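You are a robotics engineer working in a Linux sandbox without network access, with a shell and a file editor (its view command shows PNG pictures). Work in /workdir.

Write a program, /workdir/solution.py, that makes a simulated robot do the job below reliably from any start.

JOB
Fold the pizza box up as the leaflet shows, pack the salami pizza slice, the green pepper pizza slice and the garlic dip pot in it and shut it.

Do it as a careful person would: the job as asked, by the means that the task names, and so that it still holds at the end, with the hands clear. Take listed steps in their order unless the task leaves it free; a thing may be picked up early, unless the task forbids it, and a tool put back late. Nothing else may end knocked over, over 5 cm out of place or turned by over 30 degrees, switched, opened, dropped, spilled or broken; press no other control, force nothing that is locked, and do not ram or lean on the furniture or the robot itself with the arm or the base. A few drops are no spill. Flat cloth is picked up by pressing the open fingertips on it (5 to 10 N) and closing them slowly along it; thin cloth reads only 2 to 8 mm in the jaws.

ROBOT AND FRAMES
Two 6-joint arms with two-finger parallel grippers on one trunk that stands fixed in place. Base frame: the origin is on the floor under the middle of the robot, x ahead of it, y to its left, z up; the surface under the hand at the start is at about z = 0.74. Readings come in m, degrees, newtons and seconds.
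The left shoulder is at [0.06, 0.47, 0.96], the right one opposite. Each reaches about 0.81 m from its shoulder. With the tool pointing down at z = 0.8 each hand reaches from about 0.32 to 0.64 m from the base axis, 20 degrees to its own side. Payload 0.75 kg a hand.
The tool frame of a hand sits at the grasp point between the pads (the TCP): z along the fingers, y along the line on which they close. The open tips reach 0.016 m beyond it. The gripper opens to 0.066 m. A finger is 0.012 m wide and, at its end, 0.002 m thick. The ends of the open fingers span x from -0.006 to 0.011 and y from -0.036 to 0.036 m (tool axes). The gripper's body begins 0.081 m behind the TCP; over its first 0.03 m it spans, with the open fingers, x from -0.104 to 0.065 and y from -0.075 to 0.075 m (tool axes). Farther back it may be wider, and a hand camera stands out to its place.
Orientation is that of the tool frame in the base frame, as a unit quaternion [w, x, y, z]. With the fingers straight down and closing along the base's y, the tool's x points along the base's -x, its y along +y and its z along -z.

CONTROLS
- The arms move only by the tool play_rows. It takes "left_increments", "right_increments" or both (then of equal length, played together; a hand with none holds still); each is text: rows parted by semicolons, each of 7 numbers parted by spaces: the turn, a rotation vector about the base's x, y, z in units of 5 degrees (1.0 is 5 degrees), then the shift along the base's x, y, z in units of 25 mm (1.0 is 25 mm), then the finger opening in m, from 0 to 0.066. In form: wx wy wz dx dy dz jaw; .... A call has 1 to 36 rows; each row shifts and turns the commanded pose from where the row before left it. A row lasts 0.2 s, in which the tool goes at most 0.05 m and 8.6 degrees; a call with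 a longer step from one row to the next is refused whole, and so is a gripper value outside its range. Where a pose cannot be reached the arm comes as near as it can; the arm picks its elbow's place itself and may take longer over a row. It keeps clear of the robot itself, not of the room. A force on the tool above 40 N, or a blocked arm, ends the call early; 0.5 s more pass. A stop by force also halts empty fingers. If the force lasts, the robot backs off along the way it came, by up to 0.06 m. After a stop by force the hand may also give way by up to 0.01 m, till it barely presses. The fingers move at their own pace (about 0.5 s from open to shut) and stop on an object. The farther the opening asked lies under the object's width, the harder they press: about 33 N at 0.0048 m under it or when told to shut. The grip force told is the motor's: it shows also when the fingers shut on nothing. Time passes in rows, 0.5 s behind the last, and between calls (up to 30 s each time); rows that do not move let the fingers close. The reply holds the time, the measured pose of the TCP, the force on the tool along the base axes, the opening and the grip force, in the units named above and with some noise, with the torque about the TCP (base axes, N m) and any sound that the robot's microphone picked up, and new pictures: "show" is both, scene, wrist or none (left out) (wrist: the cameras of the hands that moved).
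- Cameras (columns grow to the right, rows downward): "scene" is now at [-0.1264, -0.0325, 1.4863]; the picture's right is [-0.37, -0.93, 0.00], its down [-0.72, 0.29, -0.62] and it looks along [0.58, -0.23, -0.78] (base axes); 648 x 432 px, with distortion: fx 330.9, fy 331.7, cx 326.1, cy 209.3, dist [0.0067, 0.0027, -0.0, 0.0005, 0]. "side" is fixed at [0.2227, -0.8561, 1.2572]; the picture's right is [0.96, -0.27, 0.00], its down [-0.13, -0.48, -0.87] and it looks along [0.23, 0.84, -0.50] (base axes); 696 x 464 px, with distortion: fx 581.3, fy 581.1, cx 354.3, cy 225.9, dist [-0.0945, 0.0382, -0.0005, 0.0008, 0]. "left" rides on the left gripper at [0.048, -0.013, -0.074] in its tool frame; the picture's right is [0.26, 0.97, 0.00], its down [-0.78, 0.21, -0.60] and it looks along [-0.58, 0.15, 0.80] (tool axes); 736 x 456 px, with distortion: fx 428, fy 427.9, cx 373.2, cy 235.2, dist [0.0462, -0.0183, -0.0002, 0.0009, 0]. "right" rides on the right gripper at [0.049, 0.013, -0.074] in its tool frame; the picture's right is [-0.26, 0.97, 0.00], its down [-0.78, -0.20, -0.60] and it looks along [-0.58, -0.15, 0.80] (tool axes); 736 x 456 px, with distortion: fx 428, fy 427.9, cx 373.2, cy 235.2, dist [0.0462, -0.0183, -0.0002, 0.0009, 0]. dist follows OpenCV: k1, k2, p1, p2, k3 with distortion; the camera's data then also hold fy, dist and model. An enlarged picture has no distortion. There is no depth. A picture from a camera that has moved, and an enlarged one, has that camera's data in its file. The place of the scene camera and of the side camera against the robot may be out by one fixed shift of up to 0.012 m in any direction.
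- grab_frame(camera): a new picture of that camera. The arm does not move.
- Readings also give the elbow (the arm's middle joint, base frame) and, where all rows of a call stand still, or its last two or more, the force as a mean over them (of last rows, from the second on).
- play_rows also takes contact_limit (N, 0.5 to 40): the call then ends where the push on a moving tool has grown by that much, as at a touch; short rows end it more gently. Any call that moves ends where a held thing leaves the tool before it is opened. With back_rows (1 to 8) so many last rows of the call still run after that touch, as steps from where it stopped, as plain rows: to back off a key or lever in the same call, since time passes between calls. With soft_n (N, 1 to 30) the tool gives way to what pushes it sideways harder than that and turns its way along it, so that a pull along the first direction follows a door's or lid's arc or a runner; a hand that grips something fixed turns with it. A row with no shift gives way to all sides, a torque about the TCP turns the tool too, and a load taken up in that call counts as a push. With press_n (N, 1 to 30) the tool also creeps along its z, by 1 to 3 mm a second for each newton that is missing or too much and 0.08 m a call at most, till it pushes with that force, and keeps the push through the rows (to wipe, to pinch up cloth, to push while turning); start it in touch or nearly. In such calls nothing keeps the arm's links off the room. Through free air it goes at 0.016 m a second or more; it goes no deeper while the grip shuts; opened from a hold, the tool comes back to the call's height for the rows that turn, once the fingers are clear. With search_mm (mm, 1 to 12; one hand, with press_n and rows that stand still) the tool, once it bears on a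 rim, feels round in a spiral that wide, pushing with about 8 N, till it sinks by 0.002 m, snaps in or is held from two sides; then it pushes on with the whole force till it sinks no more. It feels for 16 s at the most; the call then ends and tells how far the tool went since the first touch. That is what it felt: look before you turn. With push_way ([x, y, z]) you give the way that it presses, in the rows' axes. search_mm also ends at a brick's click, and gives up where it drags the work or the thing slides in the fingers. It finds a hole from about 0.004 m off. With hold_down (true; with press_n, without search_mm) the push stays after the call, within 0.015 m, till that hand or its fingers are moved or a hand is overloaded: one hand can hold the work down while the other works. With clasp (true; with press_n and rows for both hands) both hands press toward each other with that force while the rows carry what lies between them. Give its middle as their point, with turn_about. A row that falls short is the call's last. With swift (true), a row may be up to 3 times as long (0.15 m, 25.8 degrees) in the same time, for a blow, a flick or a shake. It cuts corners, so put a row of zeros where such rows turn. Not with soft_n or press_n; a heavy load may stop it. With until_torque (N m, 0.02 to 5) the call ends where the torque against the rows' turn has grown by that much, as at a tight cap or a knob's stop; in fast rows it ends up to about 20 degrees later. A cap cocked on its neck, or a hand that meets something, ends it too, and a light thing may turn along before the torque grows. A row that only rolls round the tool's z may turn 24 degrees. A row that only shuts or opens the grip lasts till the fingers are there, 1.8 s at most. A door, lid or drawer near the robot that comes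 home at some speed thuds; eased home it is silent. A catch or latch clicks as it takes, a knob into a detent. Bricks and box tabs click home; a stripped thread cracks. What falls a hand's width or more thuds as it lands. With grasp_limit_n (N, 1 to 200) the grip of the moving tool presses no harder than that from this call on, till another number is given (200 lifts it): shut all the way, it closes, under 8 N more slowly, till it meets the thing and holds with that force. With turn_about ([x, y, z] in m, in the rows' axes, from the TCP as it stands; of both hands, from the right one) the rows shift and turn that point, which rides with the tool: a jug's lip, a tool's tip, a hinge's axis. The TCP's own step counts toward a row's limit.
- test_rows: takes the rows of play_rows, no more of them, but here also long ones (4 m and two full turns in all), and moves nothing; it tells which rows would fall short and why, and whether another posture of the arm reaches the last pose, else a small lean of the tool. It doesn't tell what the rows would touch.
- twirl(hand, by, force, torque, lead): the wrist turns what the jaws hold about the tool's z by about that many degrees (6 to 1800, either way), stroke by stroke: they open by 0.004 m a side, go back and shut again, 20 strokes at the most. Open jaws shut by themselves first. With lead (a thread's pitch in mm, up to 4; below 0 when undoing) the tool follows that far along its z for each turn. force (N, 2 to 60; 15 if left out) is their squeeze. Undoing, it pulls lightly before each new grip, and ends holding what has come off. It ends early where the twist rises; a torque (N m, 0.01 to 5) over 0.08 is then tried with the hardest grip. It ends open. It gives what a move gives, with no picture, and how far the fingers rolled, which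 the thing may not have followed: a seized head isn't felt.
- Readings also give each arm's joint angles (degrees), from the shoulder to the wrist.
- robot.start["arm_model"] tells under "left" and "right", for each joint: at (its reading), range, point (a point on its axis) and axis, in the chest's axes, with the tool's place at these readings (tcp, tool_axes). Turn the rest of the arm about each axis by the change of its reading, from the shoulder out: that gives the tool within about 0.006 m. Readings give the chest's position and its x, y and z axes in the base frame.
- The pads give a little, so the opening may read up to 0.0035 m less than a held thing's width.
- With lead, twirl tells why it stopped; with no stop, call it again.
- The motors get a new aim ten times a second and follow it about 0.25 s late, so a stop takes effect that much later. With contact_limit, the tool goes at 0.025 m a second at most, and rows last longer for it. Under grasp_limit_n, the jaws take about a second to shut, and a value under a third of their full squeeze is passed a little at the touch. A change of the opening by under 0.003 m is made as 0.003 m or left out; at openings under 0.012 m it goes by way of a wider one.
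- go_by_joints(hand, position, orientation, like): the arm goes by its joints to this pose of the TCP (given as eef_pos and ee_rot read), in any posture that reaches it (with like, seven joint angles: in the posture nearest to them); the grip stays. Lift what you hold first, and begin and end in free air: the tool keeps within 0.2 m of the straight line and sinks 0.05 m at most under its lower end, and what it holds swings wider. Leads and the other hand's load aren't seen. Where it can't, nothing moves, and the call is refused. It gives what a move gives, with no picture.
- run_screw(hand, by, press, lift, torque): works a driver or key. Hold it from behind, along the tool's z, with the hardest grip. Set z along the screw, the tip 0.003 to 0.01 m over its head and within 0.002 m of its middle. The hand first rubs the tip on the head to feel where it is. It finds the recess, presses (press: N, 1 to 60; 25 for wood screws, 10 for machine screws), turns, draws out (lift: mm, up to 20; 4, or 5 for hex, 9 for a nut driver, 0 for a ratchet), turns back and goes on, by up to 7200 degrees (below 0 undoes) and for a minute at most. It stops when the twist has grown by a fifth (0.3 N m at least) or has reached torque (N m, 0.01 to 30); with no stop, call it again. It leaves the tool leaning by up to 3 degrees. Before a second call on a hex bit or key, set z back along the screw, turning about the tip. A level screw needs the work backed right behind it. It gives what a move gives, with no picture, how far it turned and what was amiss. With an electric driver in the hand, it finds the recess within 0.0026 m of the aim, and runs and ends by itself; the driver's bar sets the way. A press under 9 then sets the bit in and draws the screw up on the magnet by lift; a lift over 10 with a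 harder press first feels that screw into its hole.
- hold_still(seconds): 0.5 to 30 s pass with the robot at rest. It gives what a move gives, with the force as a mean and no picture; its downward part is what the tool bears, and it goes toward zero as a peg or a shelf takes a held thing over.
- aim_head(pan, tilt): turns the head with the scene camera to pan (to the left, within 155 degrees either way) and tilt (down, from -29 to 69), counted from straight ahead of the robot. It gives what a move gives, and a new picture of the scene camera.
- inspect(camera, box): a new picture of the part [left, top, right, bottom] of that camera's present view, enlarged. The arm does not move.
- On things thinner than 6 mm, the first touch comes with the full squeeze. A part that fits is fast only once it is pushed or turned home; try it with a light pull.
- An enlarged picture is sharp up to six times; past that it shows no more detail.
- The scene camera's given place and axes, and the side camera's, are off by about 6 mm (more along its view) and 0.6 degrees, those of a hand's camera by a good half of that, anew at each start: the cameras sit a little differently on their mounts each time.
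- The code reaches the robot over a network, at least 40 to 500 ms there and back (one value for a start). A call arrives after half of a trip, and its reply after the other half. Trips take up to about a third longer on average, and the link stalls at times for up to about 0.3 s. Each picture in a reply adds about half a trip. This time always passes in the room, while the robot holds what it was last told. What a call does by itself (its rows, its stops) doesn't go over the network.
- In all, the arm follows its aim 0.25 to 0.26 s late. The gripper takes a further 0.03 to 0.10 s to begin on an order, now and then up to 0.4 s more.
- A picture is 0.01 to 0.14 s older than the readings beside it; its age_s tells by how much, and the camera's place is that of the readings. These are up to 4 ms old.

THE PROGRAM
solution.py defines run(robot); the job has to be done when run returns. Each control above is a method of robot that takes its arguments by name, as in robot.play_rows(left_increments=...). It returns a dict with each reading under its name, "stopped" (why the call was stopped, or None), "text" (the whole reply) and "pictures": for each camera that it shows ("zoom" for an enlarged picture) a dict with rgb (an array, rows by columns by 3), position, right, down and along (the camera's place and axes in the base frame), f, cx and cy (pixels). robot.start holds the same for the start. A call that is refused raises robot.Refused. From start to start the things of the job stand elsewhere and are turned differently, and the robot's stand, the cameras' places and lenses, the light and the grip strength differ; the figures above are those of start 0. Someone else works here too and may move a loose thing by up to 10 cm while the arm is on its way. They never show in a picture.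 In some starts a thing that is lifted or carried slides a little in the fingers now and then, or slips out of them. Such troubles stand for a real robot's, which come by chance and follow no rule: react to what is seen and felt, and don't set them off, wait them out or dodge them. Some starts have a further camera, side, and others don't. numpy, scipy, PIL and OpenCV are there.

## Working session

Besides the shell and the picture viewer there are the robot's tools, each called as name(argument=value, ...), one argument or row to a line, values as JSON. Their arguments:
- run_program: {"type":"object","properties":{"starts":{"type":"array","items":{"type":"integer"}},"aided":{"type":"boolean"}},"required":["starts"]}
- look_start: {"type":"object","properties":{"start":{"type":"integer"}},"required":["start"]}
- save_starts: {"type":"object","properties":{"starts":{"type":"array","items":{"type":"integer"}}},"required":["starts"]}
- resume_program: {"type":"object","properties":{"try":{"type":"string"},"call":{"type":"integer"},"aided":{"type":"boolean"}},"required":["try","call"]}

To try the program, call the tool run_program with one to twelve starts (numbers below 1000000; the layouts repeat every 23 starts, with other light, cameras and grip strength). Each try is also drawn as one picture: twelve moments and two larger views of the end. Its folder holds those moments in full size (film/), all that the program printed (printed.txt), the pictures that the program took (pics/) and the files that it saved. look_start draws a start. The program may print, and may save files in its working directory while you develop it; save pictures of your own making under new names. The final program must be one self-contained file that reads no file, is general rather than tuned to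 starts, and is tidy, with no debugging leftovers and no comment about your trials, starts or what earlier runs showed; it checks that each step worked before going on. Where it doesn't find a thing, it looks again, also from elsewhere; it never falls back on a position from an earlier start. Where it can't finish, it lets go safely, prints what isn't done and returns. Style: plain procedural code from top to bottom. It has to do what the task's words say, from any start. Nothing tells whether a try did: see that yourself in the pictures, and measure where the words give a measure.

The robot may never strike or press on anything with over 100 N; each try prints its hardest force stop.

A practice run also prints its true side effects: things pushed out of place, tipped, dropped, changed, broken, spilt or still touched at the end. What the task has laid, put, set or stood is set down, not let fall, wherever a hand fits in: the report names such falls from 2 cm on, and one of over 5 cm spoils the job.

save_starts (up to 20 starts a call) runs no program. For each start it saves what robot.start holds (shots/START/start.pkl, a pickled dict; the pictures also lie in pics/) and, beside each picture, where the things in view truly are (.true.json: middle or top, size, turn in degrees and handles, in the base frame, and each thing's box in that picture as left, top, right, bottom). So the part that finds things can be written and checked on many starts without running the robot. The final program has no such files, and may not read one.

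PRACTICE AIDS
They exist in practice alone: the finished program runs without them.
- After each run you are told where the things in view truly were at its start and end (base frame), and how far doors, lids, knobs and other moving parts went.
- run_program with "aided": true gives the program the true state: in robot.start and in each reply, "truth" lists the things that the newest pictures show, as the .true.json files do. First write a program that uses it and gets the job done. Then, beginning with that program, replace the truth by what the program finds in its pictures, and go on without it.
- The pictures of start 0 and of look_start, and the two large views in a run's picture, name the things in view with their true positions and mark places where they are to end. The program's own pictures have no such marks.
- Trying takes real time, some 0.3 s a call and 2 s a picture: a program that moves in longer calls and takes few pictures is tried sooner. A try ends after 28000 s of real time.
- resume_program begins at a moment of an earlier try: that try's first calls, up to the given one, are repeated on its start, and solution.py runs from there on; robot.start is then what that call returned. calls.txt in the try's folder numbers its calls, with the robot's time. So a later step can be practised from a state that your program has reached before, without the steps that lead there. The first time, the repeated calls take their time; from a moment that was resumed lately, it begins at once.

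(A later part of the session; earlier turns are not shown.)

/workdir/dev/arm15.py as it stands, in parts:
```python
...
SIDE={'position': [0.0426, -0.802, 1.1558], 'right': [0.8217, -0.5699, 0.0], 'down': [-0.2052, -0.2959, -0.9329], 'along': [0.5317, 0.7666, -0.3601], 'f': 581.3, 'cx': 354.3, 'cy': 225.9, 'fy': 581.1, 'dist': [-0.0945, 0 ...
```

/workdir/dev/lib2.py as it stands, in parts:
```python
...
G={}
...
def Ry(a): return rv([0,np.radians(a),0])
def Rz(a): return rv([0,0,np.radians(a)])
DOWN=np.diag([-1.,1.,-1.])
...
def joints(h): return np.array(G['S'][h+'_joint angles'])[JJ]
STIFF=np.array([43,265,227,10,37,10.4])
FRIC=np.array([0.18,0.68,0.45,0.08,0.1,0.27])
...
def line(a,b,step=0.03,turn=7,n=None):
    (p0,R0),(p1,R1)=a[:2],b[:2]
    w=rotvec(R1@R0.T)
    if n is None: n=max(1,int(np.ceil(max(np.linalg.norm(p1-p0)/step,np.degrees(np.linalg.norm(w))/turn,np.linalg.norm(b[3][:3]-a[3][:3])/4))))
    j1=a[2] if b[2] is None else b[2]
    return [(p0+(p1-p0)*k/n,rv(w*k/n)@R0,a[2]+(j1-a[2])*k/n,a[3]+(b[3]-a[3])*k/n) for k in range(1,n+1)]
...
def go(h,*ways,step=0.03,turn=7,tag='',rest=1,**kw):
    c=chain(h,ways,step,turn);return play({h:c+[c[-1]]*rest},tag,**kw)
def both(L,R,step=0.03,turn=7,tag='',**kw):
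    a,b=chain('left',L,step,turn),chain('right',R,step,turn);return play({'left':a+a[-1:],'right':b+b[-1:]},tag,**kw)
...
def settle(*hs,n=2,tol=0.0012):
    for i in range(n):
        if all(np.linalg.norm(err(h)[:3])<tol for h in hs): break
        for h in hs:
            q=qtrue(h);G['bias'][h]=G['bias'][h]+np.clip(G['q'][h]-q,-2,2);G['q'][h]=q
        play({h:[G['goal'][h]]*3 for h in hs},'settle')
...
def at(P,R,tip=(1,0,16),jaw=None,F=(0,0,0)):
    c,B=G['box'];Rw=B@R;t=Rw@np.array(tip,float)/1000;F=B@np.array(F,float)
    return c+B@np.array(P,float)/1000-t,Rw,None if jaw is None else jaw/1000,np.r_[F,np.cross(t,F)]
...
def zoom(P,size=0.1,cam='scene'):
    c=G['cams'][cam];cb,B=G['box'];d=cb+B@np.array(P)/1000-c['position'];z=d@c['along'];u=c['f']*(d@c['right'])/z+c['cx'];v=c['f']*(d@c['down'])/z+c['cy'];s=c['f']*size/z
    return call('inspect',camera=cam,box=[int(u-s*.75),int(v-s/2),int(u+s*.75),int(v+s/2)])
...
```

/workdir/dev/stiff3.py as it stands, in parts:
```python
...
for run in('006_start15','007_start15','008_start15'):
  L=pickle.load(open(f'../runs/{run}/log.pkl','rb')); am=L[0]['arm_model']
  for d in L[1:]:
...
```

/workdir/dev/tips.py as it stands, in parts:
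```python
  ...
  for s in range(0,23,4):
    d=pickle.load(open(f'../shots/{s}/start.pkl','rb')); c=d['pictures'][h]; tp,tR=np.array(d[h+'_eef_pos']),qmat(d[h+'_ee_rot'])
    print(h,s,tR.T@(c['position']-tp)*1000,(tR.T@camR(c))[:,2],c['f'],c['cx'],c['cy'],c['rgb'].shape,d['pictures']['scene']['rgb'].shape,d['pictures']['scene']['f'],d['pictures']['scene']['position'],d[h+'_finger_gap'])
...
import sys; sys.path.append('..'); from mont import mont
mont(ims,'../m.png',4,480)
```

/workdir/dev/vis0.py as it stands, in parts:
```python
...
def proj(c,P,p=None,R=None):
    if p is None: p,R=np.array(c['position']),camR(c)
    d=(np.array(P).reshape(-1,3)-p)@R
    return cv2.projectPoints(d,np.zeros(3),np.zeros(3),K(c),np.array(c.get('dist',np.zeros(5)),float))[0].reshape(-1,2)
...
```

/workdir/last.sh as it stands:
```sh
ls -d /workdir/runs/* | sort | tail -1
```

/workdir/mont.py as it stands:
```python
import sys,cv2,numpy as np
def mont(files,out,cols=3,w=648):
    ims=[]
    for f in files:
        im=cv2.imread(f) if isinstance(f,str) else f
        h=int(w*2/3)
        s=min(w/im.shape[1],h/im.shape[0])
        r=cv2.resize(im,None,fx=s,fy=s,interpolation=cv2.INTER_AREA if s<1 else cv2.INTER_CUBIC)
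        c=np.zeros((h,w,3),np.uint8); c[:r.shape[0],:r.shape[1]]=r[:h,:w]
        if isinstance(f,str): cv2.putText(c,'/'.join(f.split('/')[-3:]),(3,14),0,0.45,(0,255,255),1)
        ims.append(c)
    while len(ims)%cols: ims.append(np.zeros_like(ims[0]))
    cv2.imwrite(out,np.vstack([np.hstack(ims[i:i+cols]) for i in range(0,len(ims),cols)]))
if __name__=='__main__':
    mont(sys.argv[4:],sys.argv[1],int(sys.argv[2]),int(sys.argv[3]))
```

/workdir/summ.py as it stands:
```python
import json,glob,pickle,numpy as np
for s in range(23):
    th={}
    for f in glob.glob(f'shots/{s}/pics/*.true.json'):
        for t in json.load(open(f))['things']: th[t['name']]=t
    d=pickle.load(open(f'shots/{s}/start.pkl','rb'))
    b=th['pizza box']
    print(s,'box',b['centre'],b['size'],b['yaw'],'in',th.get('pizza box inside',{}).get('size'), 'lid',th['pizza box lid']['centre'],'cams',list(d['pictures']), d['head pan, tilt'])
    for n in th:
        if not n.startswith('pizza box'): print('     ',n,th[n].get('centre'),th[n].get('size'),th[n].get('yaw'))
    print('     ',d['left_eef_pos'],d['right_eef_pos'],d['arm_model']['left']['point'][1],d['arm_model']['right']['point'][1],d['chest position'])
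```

```bash
cd /workdir/dev; sed -i 's/STIFF=np.array(\[43,265,227,10,37,10.4\])/STIFF=np.array([80,250,225,38,110,20])/' lib2.py; cat > e6.py <<'E'
def main(robot):
    G['box']=(np.array([0,0,0.74]),np.eye(3)); G['cams']={'side':SIDE}
    c=np.array(SIDE['along']);az=np.degrees(np.arctan2(c[1],c[0]))
    P=np.array([430,-250,330.])
    both([at((300,430,260),DOWN,jaw=66)],[at(P,Rz(az-180)@Ry(21)@DOWN,jaw=66)]);settle('right')
    zoom(P+[0,0,100],0.32,'side')
    go('right',at(P,Rz(az)@Ry(-21)@Rz(-90)@DOWN,jaw=66));settle('right')
    zoom(P+[0,0,100],0.32,'side')
    go('right',at(P,Rz(az)@Ry(-21)@DOWN,jaw=0),rest=4);settle('right')
    zoom(P+[0,0,100],0.32,'side')
    go('right',at(P,Rz(az)@Ry(-21)@DOWN,jaw=66),rest=4);settle('right')
    zoom(P+[0,0,100],0.32,'side')
E
cat lib2.py arm15.py e6.py > ../solution.py; cd ..; python3 summ.py | head -30
```

```text
0 box [0.385, 0.073, 0.741] [0.183, 0.193, 0.003] 163.0 in [0.156, 0.156] lid [0.315, -0.153, 0.741] cams ['scene', 'right', 'left', 'side'] [-22.0, 51.4]
      salami pizza slice [0.597, -0.346, 0.762] [0.104, 0.057, 0.021] 95.0
      green pepper pizza slice [0.513, -0.36, 0.762] [0.104, 0.057, 0.021] 104.0
      garlic dip pot [0.426, -0.375, 0.763] [0.052, 0.052, 0.022] -80.0
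      [0.2867, -0.0201, 0.9412] [0.319, -0.3536, 1.0438] [0.06, 0.47, 0.0] [0.06, -0.47, 0.0] [-0.0001, 0.0001, 0.9599]
1 box [0.389, 0.115, 0.741] [0.183, 0.193, 0.003] 153.0 in [0.156, 0.156] lid [0.281, -0.096, 0.741] cams ['scene', 'right', 'left', 'side'] [-20.4, 59.2]
      salami pizza slice [0.627, -0.398, 0.762] [0.104, 0.057, 0.021] 75.0
      green pepper pizza slice [0.543, -0.384, 0.762] [0.104, 0.057, 0.021] 84.0
      garlic dip pot [0.456, -0.369, 0.763] [0.052, 0.052, 0.022] -100.0
      pizza board [0.543, -0.384, 0.746] [0.125, 0.27, 0.012] -100.0
      [0.2843, 0.0553, 1.0684] [0.387, -0.2693, 1.0024] [0.06, 0.47, 0.0] [0.06, -0.47, 0.0] [-0.0001, 0.0002, 0.96]
2 box [0.414, 0.11, 0.741] [0.183, 0.193, 0.003] 144.0 in [0.156, 0.156] lid [0.274, -0.081, 0.741] cams ['scene', 'right', 'left', 'side'] [-21.4, 44.1]
      salami pizza slice [0.515, -0.425, 0.762] [0.104, 0.057, 0.021] 85.0
      green pepper pizza slice [0.43, -0.425, 0.762] [0.104, 0.057, 0.021] 94.0
      garlic dip pot [0.342, -0.424, 0.763] [0.052, 0.052, 0.022] -90.0
      pizza board [0.43, -0.425, 0.746] [0.125, 0.27, 0.012] -90.0
      [0.2874, -0.0139, 0.9709] [0.3183, -0.3164, 1.0519] [0.06, 0.47, 0.0] [0.06, -0.47, 0.0] [0.0001, -0.0, 0.96]
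3 box [0.454, 0.122, 0.741] [0.183, 0.193, 0.003] 159.0 in [0.156, 0.156] lid [0.369, -0.099, 0.741] cams ['scene', 'right', 'left', 'side'] [-1.9, 53.2]
      salami pizza slice [0.541, -0.377, 0.762] [0.104, 0.057, 0.021] 98.0
      green pepper pizza slice [0.458, -0.396, 0.762] [0.104, 0.057, 0.021] 107.0
      garlic dip pot [0.373, -0.415, 0.763] [0.052, 0.052, 0.022] -77.0
      pizza board [0.458, -0.396, 0.746] [0.125, 0.27, 0.012] -77.0
      [0.2886, 0.0076, 1.0511] [0.417, -0.3304, 1.0189] [0.06, 0.47, 0.0] [0.06, -0.47, 0.0] [-0.0001, 0.0, 0.9599]
4 box [0.401, 0.068, 0.741] [0.183, 0.193, 0.003] -179.0 in [0.156, 0.156] lid [0.403, -0.17, 0.741] cams ['scene', 'right', 'left', 'side'] [-27.9, 56.2]
      salami pizza slice [0.535, -0.366, 0.762] [0.104, 0.057, 0.021] 95.0
      green pepper pizza slice [0.451, -0.381, 0.762] [0.104, 0.057, 0.021] 104.0
      garlic dip pot [0.364, -0.396, 0.763] [0.052, 0.052, 0.022] -80.0
      pizza board [0.451, -0.381, 0.746] [0.125, 0.27, 0.012] -80.0
      [0.2884, -0.0008, 0.9931] [0.43, -0.4196, 1.0684] [0.06, 0.47, 0.0] [0.06, -0.47, 0.0] [-0.0001, -0.0001, 0.9599]
5 box [0.406, 0.094, 0.741] [0.183, 0.193, 0.003] 163.0 in [0.156, 0.156] lid [0.337, -0.133, 0.741] cams ['scene', 'right', 'left', 'side'] [-25.7, 56.4]
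```

run_program(
  starts=[15],
  aided=true,
)

```text
start 15: the program crashed; ended at 7 s after 3 calls; force stops 0; side effects: none; picture: runs/009_start15/film.png
truly, at the start (base frame, m): pizza box middle [0.431, 0.124, 0.741], turned 178.0 degrees; salami pizza slice middle [0.611, -0.359, 0.762], turned 92.0 degrees; pizza box inside top [0.431, 0.122, 0.743], turned 178.0 degrees; green pepper pizza slice middle [0.526, -0.368, 0.762], turned 101.0 degrees; garlic dip pot middle [0.439, -0.378, 0.763], turned -83.0 degrees; pizza board middle [0.526, -0.368, 0.746], turned -83.0 degrees; pizza box right back ear middle [0.311, 0.007, 0.741], turned to 0.0 degrees (shut 90.0, open 0.0); pizza box right side middle [0.315, 0.127, 0.741], turned to 0.0 degrees (shut 90.0, open 0.0); pizza box back wall middle [0.427, 0.003, 0.741], turned to -0.0 degrees (shut 90.0, open 0.0); pizza box lid flap middle [0.421, -0.225, 0.741], turned to 0.0 degrees (shut 90.0, open 0.0); pizza box right lid wing middle [0.318, -0.114, 0.741], turned to 0.0 degrees (shut 90.0, open 0.0); pizza box lid middle [0.424, -0.113, 0.741], turned to 0.0 degrees (shut 90.0, open 0.0); pizza box right front ear middle [0.319, 0.25, 0.741], turned to -0.0 degrees (shut 90.0, open 0.0); pizza box left back ear middle [0.543, 0.0, 0.741], turned to 0.0 degrees (shut 90.0, open 0.0); pizza box left side middle [0.547, 0.12, 0.741], turned to 0.0 degrees (shut 90.0, open 0.0); pizza box front wall middle [0.435, 0.245, 0.741], turned to -0.0 degrees (shut 90.0, open 0.0)
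truly, at the end (base frame, m): pizza box middle [0.431, 0.124, 0.741], turned 178.0 degrees; salami pizza slice middle [0.611, -0.359, 0.762], turned 92.0 degrees; pizza box inside top [0.431, 0.122, 0.743], turned 178.0 degrees; green pepper pizza slice middle [0.526, -0.368, 0.762], turned 101.0 degrees; garlic dip pot middle [0.439, -0.378, 0.763], turned -83.0 degrees; pizza box right front ear middle [0.319, 0.25, 0.741], turned to -0.0 degrees (shut 90.0, open 0.0); pizza box inner wall middle [0.436, 0.3, 0.741], turned to 0.0 degrees (shut 90.0, open 0.0); pizza box lid flap middle [0.421, -0.225, 0.741], turned to 0.0 degrees (shut 90.0, open 0.0); pizza box wall top middle [0.436, 0.273, 0.741], turned to -0.0 degrees (shut 90.0, open 0.0); pizza box front wall middle [0.435, 0.245, 0.741], turned to -0.0 degrees (shut 90.0, open 0.0); pizza board middle [0.526, -0.368, 0.746], turned -83.0 degrees; pizza box lid middle [0.424, -0.113, 0.741], turned to 0.0 degrees (shut 90.0, open 0.0); pizza box left lid wing middle [0.53, -0.12, 0.741], turned to 0.0 degrees (shut 90.0, open 0.0); pizza box right lid wing middle [0.318, -0.114, 0.741], turned to 0.0 degrees (shut 90.0, open 0.0); pizza box right side middle [0.315, 0.127, 0.741], turned to 0.0 degrees (shut 90.0, open 0.0); pizza box left front ear middle [0.551, 0.243, 0.741], turned to -0.0 degrees (shut 90.0, open 0.0)
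truly, parts that move: pizza box right back ear turns from 90 (shut) to 0 (open) degrees: 0 at the start, 0 to 0 on the way, 0 at the end; pizza box right side turns from 90 (shut) to 0 (open) degrees: 0 at the start, 0 to 0 on the way, 0 at the end; pizza box back wall turns from 90 (shut) to 0 (open) degrees: -0 at the start, -0 to -0 on the way, -0 at the end; pizza box lid flap turns from 90 (shut) to 0 (open) degrees: 0 at the start, 0 to 0 on the way, 0 at the end; pizza box right lid wing turns from 90 (shut) to 0 (open) degrees: 0 at the start, 0 to 0 on the way, 0 at the end; pizza box lid turns from 90 (shut) to 0 (open) degrees: 0 at the start, 0 to 0 on the way, 0 at the end; pizza box right front ear turns from 90 (shut) to 0 (open) degrees: -0 at the start, -0 to -0 on the way, -0 at the end; pizza box left back ear turns from 90 (shut) to 0 (open) degrees: 0 at the start, 0 to 0 on the way, 0 at the end
Traceback (most recent call last):
  File "solution.py", line 130, in run
    try: main(robot)
         ~~~~^^^^^^^
  File "solution.py", line 139, in main
    zoom(P+[0,0,100],0.32,'side')
    ~~~~^^^^^^^^^^^^^^^^^^^^^^^^^
  File "solution.py", line 127, in zoom
    return call('inspect',camera=cam,box=[int(u-s*.75),int(v-s/2),int(u+s*.75),int(v+s/2)])
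  File "solution.py", line 42, in call
    r=getattr(G['robot'],name)(**kw)
Refused: -161 is not a number from 0 to 464
```

```bash
cd /workdir/dev; sed -i 's/P=np.array(\[430,-250,330.\])/P=np.array([400,-130,50.])/; s/0.32,.side./0.28,"side"/' e6.py; sed -i "s/box=\[int(u-s\*.75),int(v-s\/2),int(u+s\*.75),int(v+s\/2)\]/box=[max(0,int(u-s*.75)),max(0,int(v-s\/2)),min(int(2*c['cx'])-16,int(u+s*.75)),min(int(2*c['cy'])-16,int(v+s\/2))]/" lib2.py; cat lib2.py arm15.py e6.py > ../solution.py; grep -n "def zoom" -A2 lib2.py | tail -1
```

```text
127-    return call('inspect',camera=cam,box=[max(0,int(u-s*.75)),max(0,int(v-s/2)),min(int(2*c['cx'])-16,int(u+s*.75)),min(int(2*c['cy'])-16,int(v+s/2))])
```

run_program(
  starts=[15],
  aided=true,
)

```text
start 15: the program ran to its end; ended at 23 s after 12 calls; force stops 0; side effects: none; picture: runs/010_start15/film.png
truly, at the start (base frame, m): pizza box middle [0.431, 0.124, 0.741], turned 178.0 degrees; salami pizza slice middle [0.611, -0.359, 0.762], turned 92.0 degrees; pizza box inside top [0.431, 0.122, 0.743], turned 178.0 degrees; green pepper pizza slice middle [0.526, -0.368, 0.762], turned 101.0 degrees; garlic dip pot middle [0.439, -0.378, 0.763], turned -83.0 degrees; pizza board middle [0.526, -0.368, 0.746], turned -83.0 degrees; pizza box right back ear middle [0.311, 0.007, 0.741], turned to 0.0 degrees (shut 90.0, open 0.0); pizza box right side middle [0.315, 0.127, 0.741], turned to 0.0 degrees (shut 90.0, open 0.0); pizza box back wall middle [0.427, 0.003, 0.741], turned to -0.0 degrees (shut 90.0, open 0.0); pizza box lid flap middle [0.421, -0.225, 0.741], turned to 0.0 degrees (shut 90.0, open 0.0); pizza box right lid wing middle [0.318, -0.114, 0.741], turned to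 0.0 degrees (shut 90.0, open 0.0); pizza box lid middle [0.424, -0.113, 0.741], turned to 0.0 degrees (shut 90.0, open 0.0); pizza box right front ear middle [0.319, 0.25, 0.741], turned to -0.0 degrees (shut 90.0, open 0.0); pizza box left back ear middle [0.543, 0.0, 0.741], turned to 0.0 degrees (shut 90.0, open 0.0); pizza box left side middle [0.547, 0.12, 0.741], turned to 0.0 degrees (shut 90.0, open 0.0); pizza box front wall middle [0.435, 0.245, 0.741], turned to -0.0 degrees (shut 90.0, open 0.0)
truly, at the end (base frame, m): pizza box middle [0.431, 0.124, 0.741], turned 178.0 degrees; salami pizza slice middle [0.611, -0.359, 0.762], turned 92.0 degrees; pizza box inside top [0.431, 0.122, 0.743], turned 178.0 degrees; green pepper pizza slice middle [0.526, -0.368, 0.762], turned 101.0 degrees; garlic dip pot middle [0.439, -0.378, 0.763], turned -83.0 degrees; pizza box lid middle [0.424, -0.113, 0.741], turned to 0.0 degrees (shut 90.0, open 0.0); pizza box right lid wing middle [0.318, -0.114, 0.741], turned to 0.0 degrees (shut 90.0, open 0.0); pizza box lid flap middle [0.421, -0.225, 0.741], turned to 0.0 degrees (shut 90.0, open 0.0); pizza box left lid wing middle [0.53, -0.12, 0.741], turned to 0.0 degrees (shut 90.0, open 0.0); pizza box back wall middle [0.427, 0.003, 0.741], turned to -0.0 degrees (shut 90.0, open 0.0); pizza box right back ear middle [0.311, 0.007, 0.741], turned to 0.0 degrees (shut 90.0, open 0.0); pizza box left back ear middle [0.543, 0.0, 0.741], turned to 0.0 degrees (shut 90.0, open 0.0); pizza board middle [0.526, -0.368, 0.746], turned -83.0 degrees; pizza box right side middle [0.315, 0.127, 0.741], turned to 0.0 degrees (shut 90.0, open 0.0); pizza box left side middle [0.547, 0.12, 0.741], turned to 0.0 degrees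 (shut 90.0, open 0.0); pizza box right front ear middle [0.319, 0.25, 0.741], turned to -0.0 degrees (shut 90.0, open 0.0)
truly, parts that move: pizza box right back ear turns from 90 (shut) to 0 (open) degrees: 0 at the start, 0 to 0 on the way, 0 at the end; pizza box right side turns from 90 (shut) to 0 (open) degrees: 0 at the start, 0 to 0 on the way, 0 at the end; pizza box back wall turns from 90 (shut) to 0 (open) degrees: -0 at the start, -0 to -0 on the way, -0 at the end; pizza box lid flap turns from 90 (shut) to 0 (open) degrees: 0 at the start, 0 to 0 on the way, 0 at the end; pizza box right lid wing turns from 90 (shut) to 0 (open) degrees: 0 at the start, 0 to 0 on the way, 0 at the end; pizza box lid turns from 90 (shut) to 0 (open) degrees: 0 at the start, 0 to 0 on the way, 0 at the end; pizza box right front ear turns from 90 (shut) to 0 (open) degrees: -0 at the start, -0 to -0 on the way, -0 at the end; pizza box left back ear turns from 90 (shut) to 0 (open) degrees: 0 at the start, 0 to 0 on the way, 0 at the end
```

```bash
cd /workdir; d=$(./last.sh); python3 mont.py m.png 2 696 $d/p*_zoom.jpg; cat $d/log.txt
```

```text
bash: ./last.sh: Permission denied
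[ WARN:0@0.007] global loadsave.cpp:275 findDecoder imread_('/p*_zoom.jpg'): can't open/read file: check file path/integrity
Traceback (most recent call last):
  File "/workdir/mont.py", line 15, in <module>
    mont(sys.argv[4:],sys.argv[1],int(sys.argv[2]),int(sys.argv[3]))
    ~~~~^^^^^^^^^^^^^^^^^^^^^^^^^^^^^^^^^^^^^^^^^^^^^^^^^^^^^^^^^^^^
  File "/workdir/mont.py", line 7, in mont
    s=min(w/im.shape[1],h/im.shape[0])
            ^^^^^^^^
AttributeError: 'NoneType' object has no attribute 'shape'
cat: /log.txt: No such file or directory
```

View /workdir/m.png

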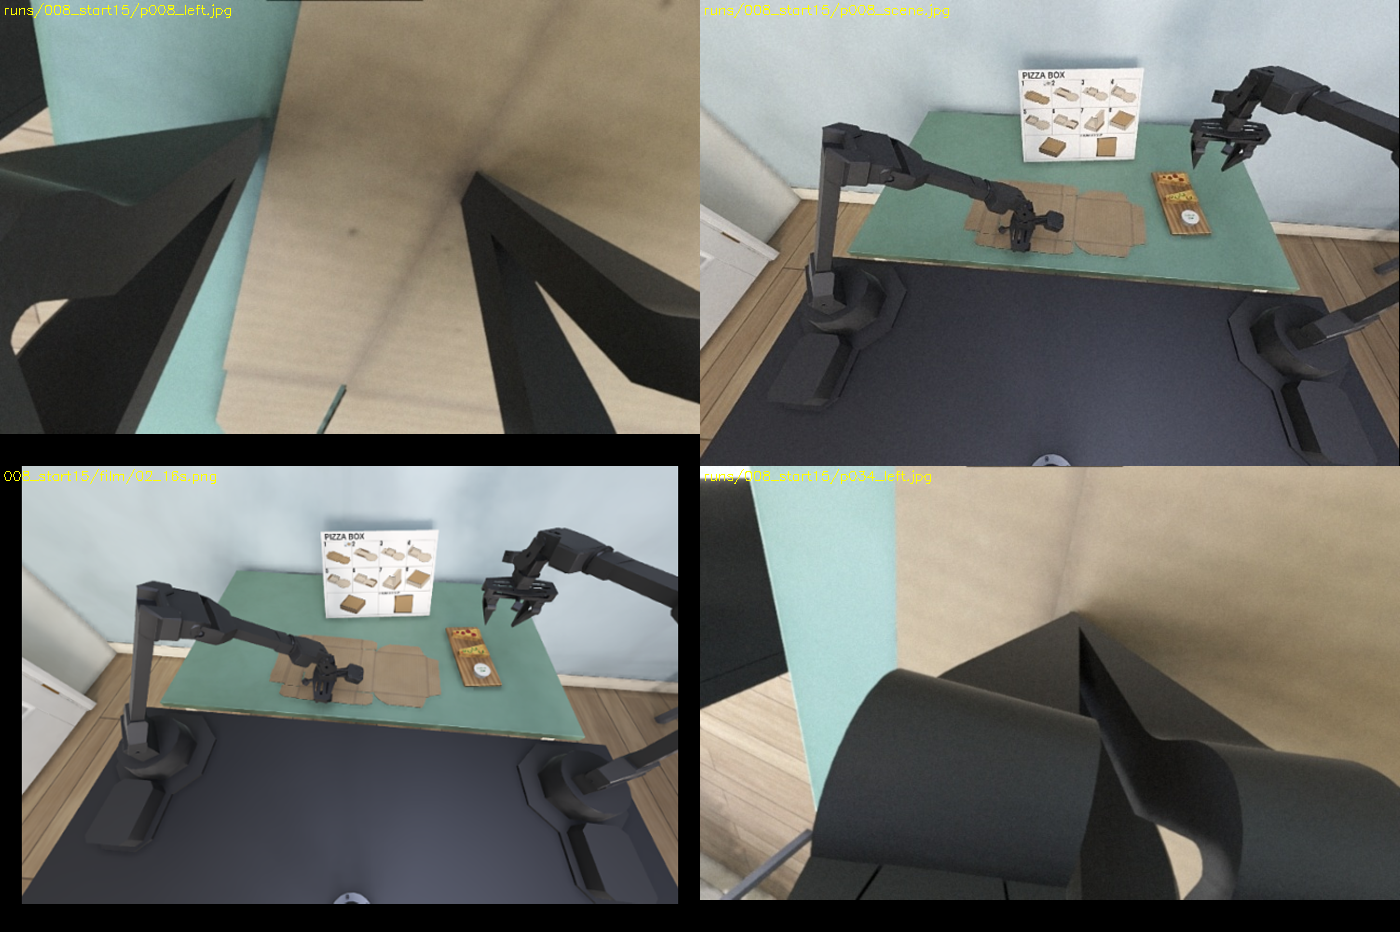

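```bash
cd /workdir; chmod +x last.sh; cd dev; cat > grid.py <<'E'
from vis0 import *
d='../runs/010_start15';L=pickle.load(open(d+'/log.pkl','rb'));o=[]
for e in L[1:]:
    if e['name']!='inspect': continue
    im=cv2.imread(d+'/p%03d_zoom.jpg'%e['n']);im=(255*(im/255.)**0.6).astype('u1');c=e['pictures']['zoom'];p,R=e['goal']['right'][:2]
    ax=0 if abs(R[:,0]@c['right'])>0.7 else 1
    for a in range(-100,101,20):
        for z in range(-180,21,20):
            v=np.zeros(3);v[ax]=a;v[2]=z;u=proj(c,p+R@v/1000)[0].astype(int)
            cv2.circle(im,tuple(u),2,(0,0,255) if a==0 or z==0 else (0,255,255),-1)
            if z==20: cv2.putText(im,str(a),tuple(u+[-10,14]),0,0.35,(0,0,255))
            if a==-100: cv2.putText(im,str(z),tuple(u+[3,0]),0,0.35,(0,0,255))
    cv2.putText(im,'xy'[ax],(10,20),0,0.7,(0,0,255));o.append(cv2.resize(im,(696,464)))
cv2.imwrite('../m.png',np.vstack([np.hstack(o[:2]),np.hstack(o[2:])]))
E
python3 grid.py
```

```text
(no output)
```

View /workdir/m.png

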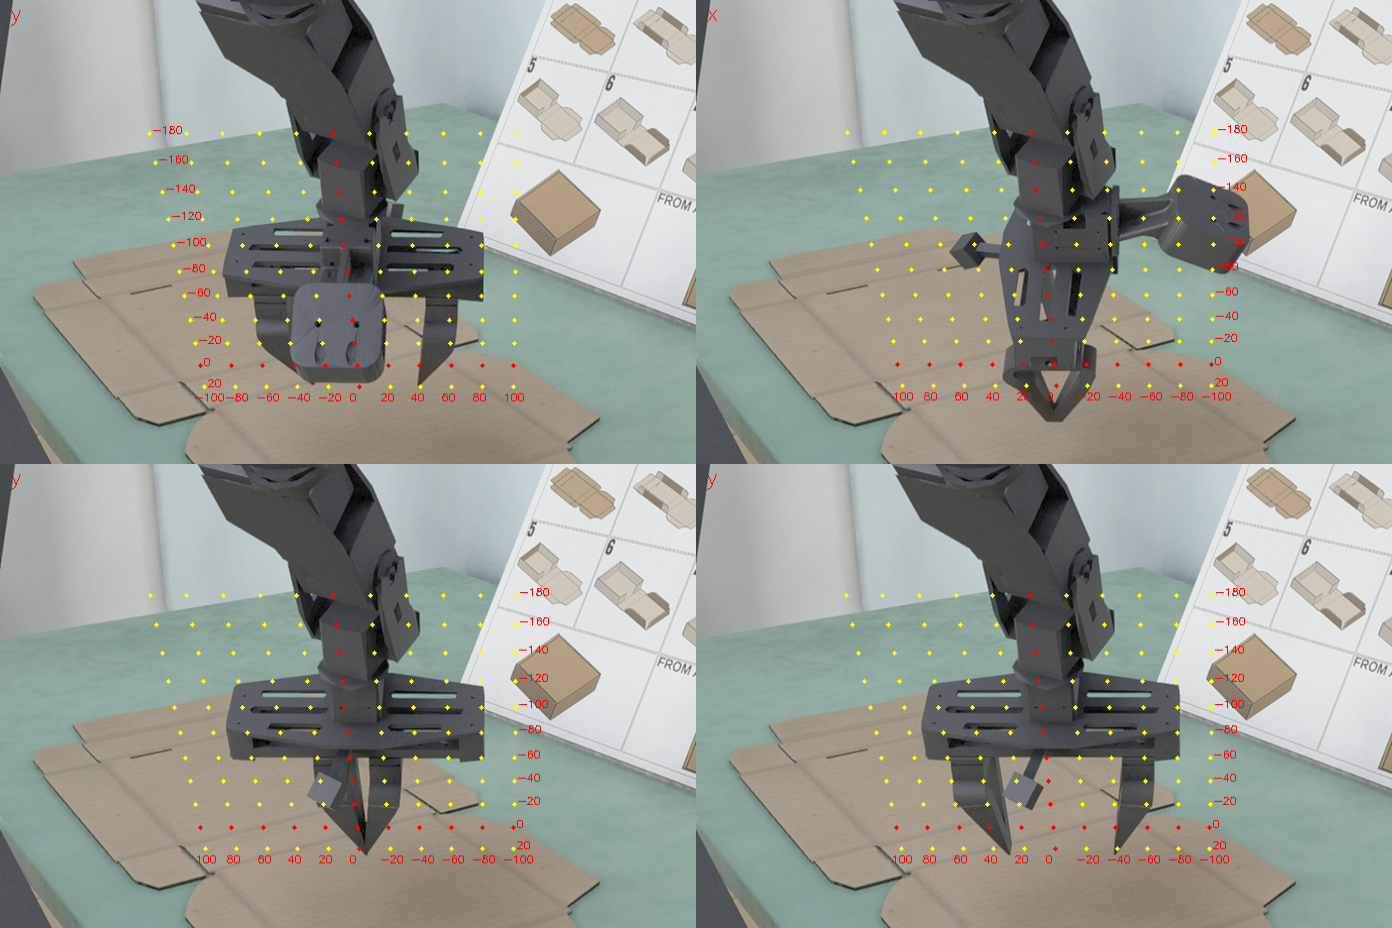

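```bash
cd /workdir/dev; ls ../shots/0 ../shots/0/pics; cat > top.py <<'E'
from vis0 import *
o=[]
for s in range(0,23,2):
    S=pickle.load(open(f'../shots/{s}/start.pkl','rb'))
    xs,ys=np.meshgrid(np.arange(0.9,0.15,-0.002),np.arange(0.55,-0.65,-0.002),indexing='ij')
    P=np.c_[xs.ravel(),ys.ravel(),np.full(xs.size,0.74)]
    c=S['pictures']['scene'];uv=proj(c,P).astype('f4').reshape(*xs.shape,2)
    im=cv2.remap(c['rgb'][:,:,::-1].copy(),uv[...,0],uv[...,1],1)
    for x in(0.25,0.65,0.7): cv2.line(im,(0,int((0.9-x)/0.002)),(600,int((0.9-x)/0.002)),(0,0,255))
    for y in(-0.25,0,0.35): cv2.line(im,(int((0.55-y)/0.002),0),(int((0.55-y)/0.002),400),(255,0,0))
    cv2.putText(im,str(s),(5,20),0,0.7,(0,255,255));o.append(cv2.resize(im,(480,300),interpolation=cv2.INTER_AREA))
cv2.imwrite('../m.png',np.vstack([np.hstack(o[i:i+3]) for i in range(0,12,3)]))
E
python3 top.py
```

```text
../shots/0:
pics
start.pkl

../shots/0/pics:
000_left.json
000_left.png
000_left.true.json
000_right.json
000_right.png
000_right.true.json
000_scene.json
000_scene.png
000_scene.true.json
000_side.json
000_side.png
000_side.true.json
```

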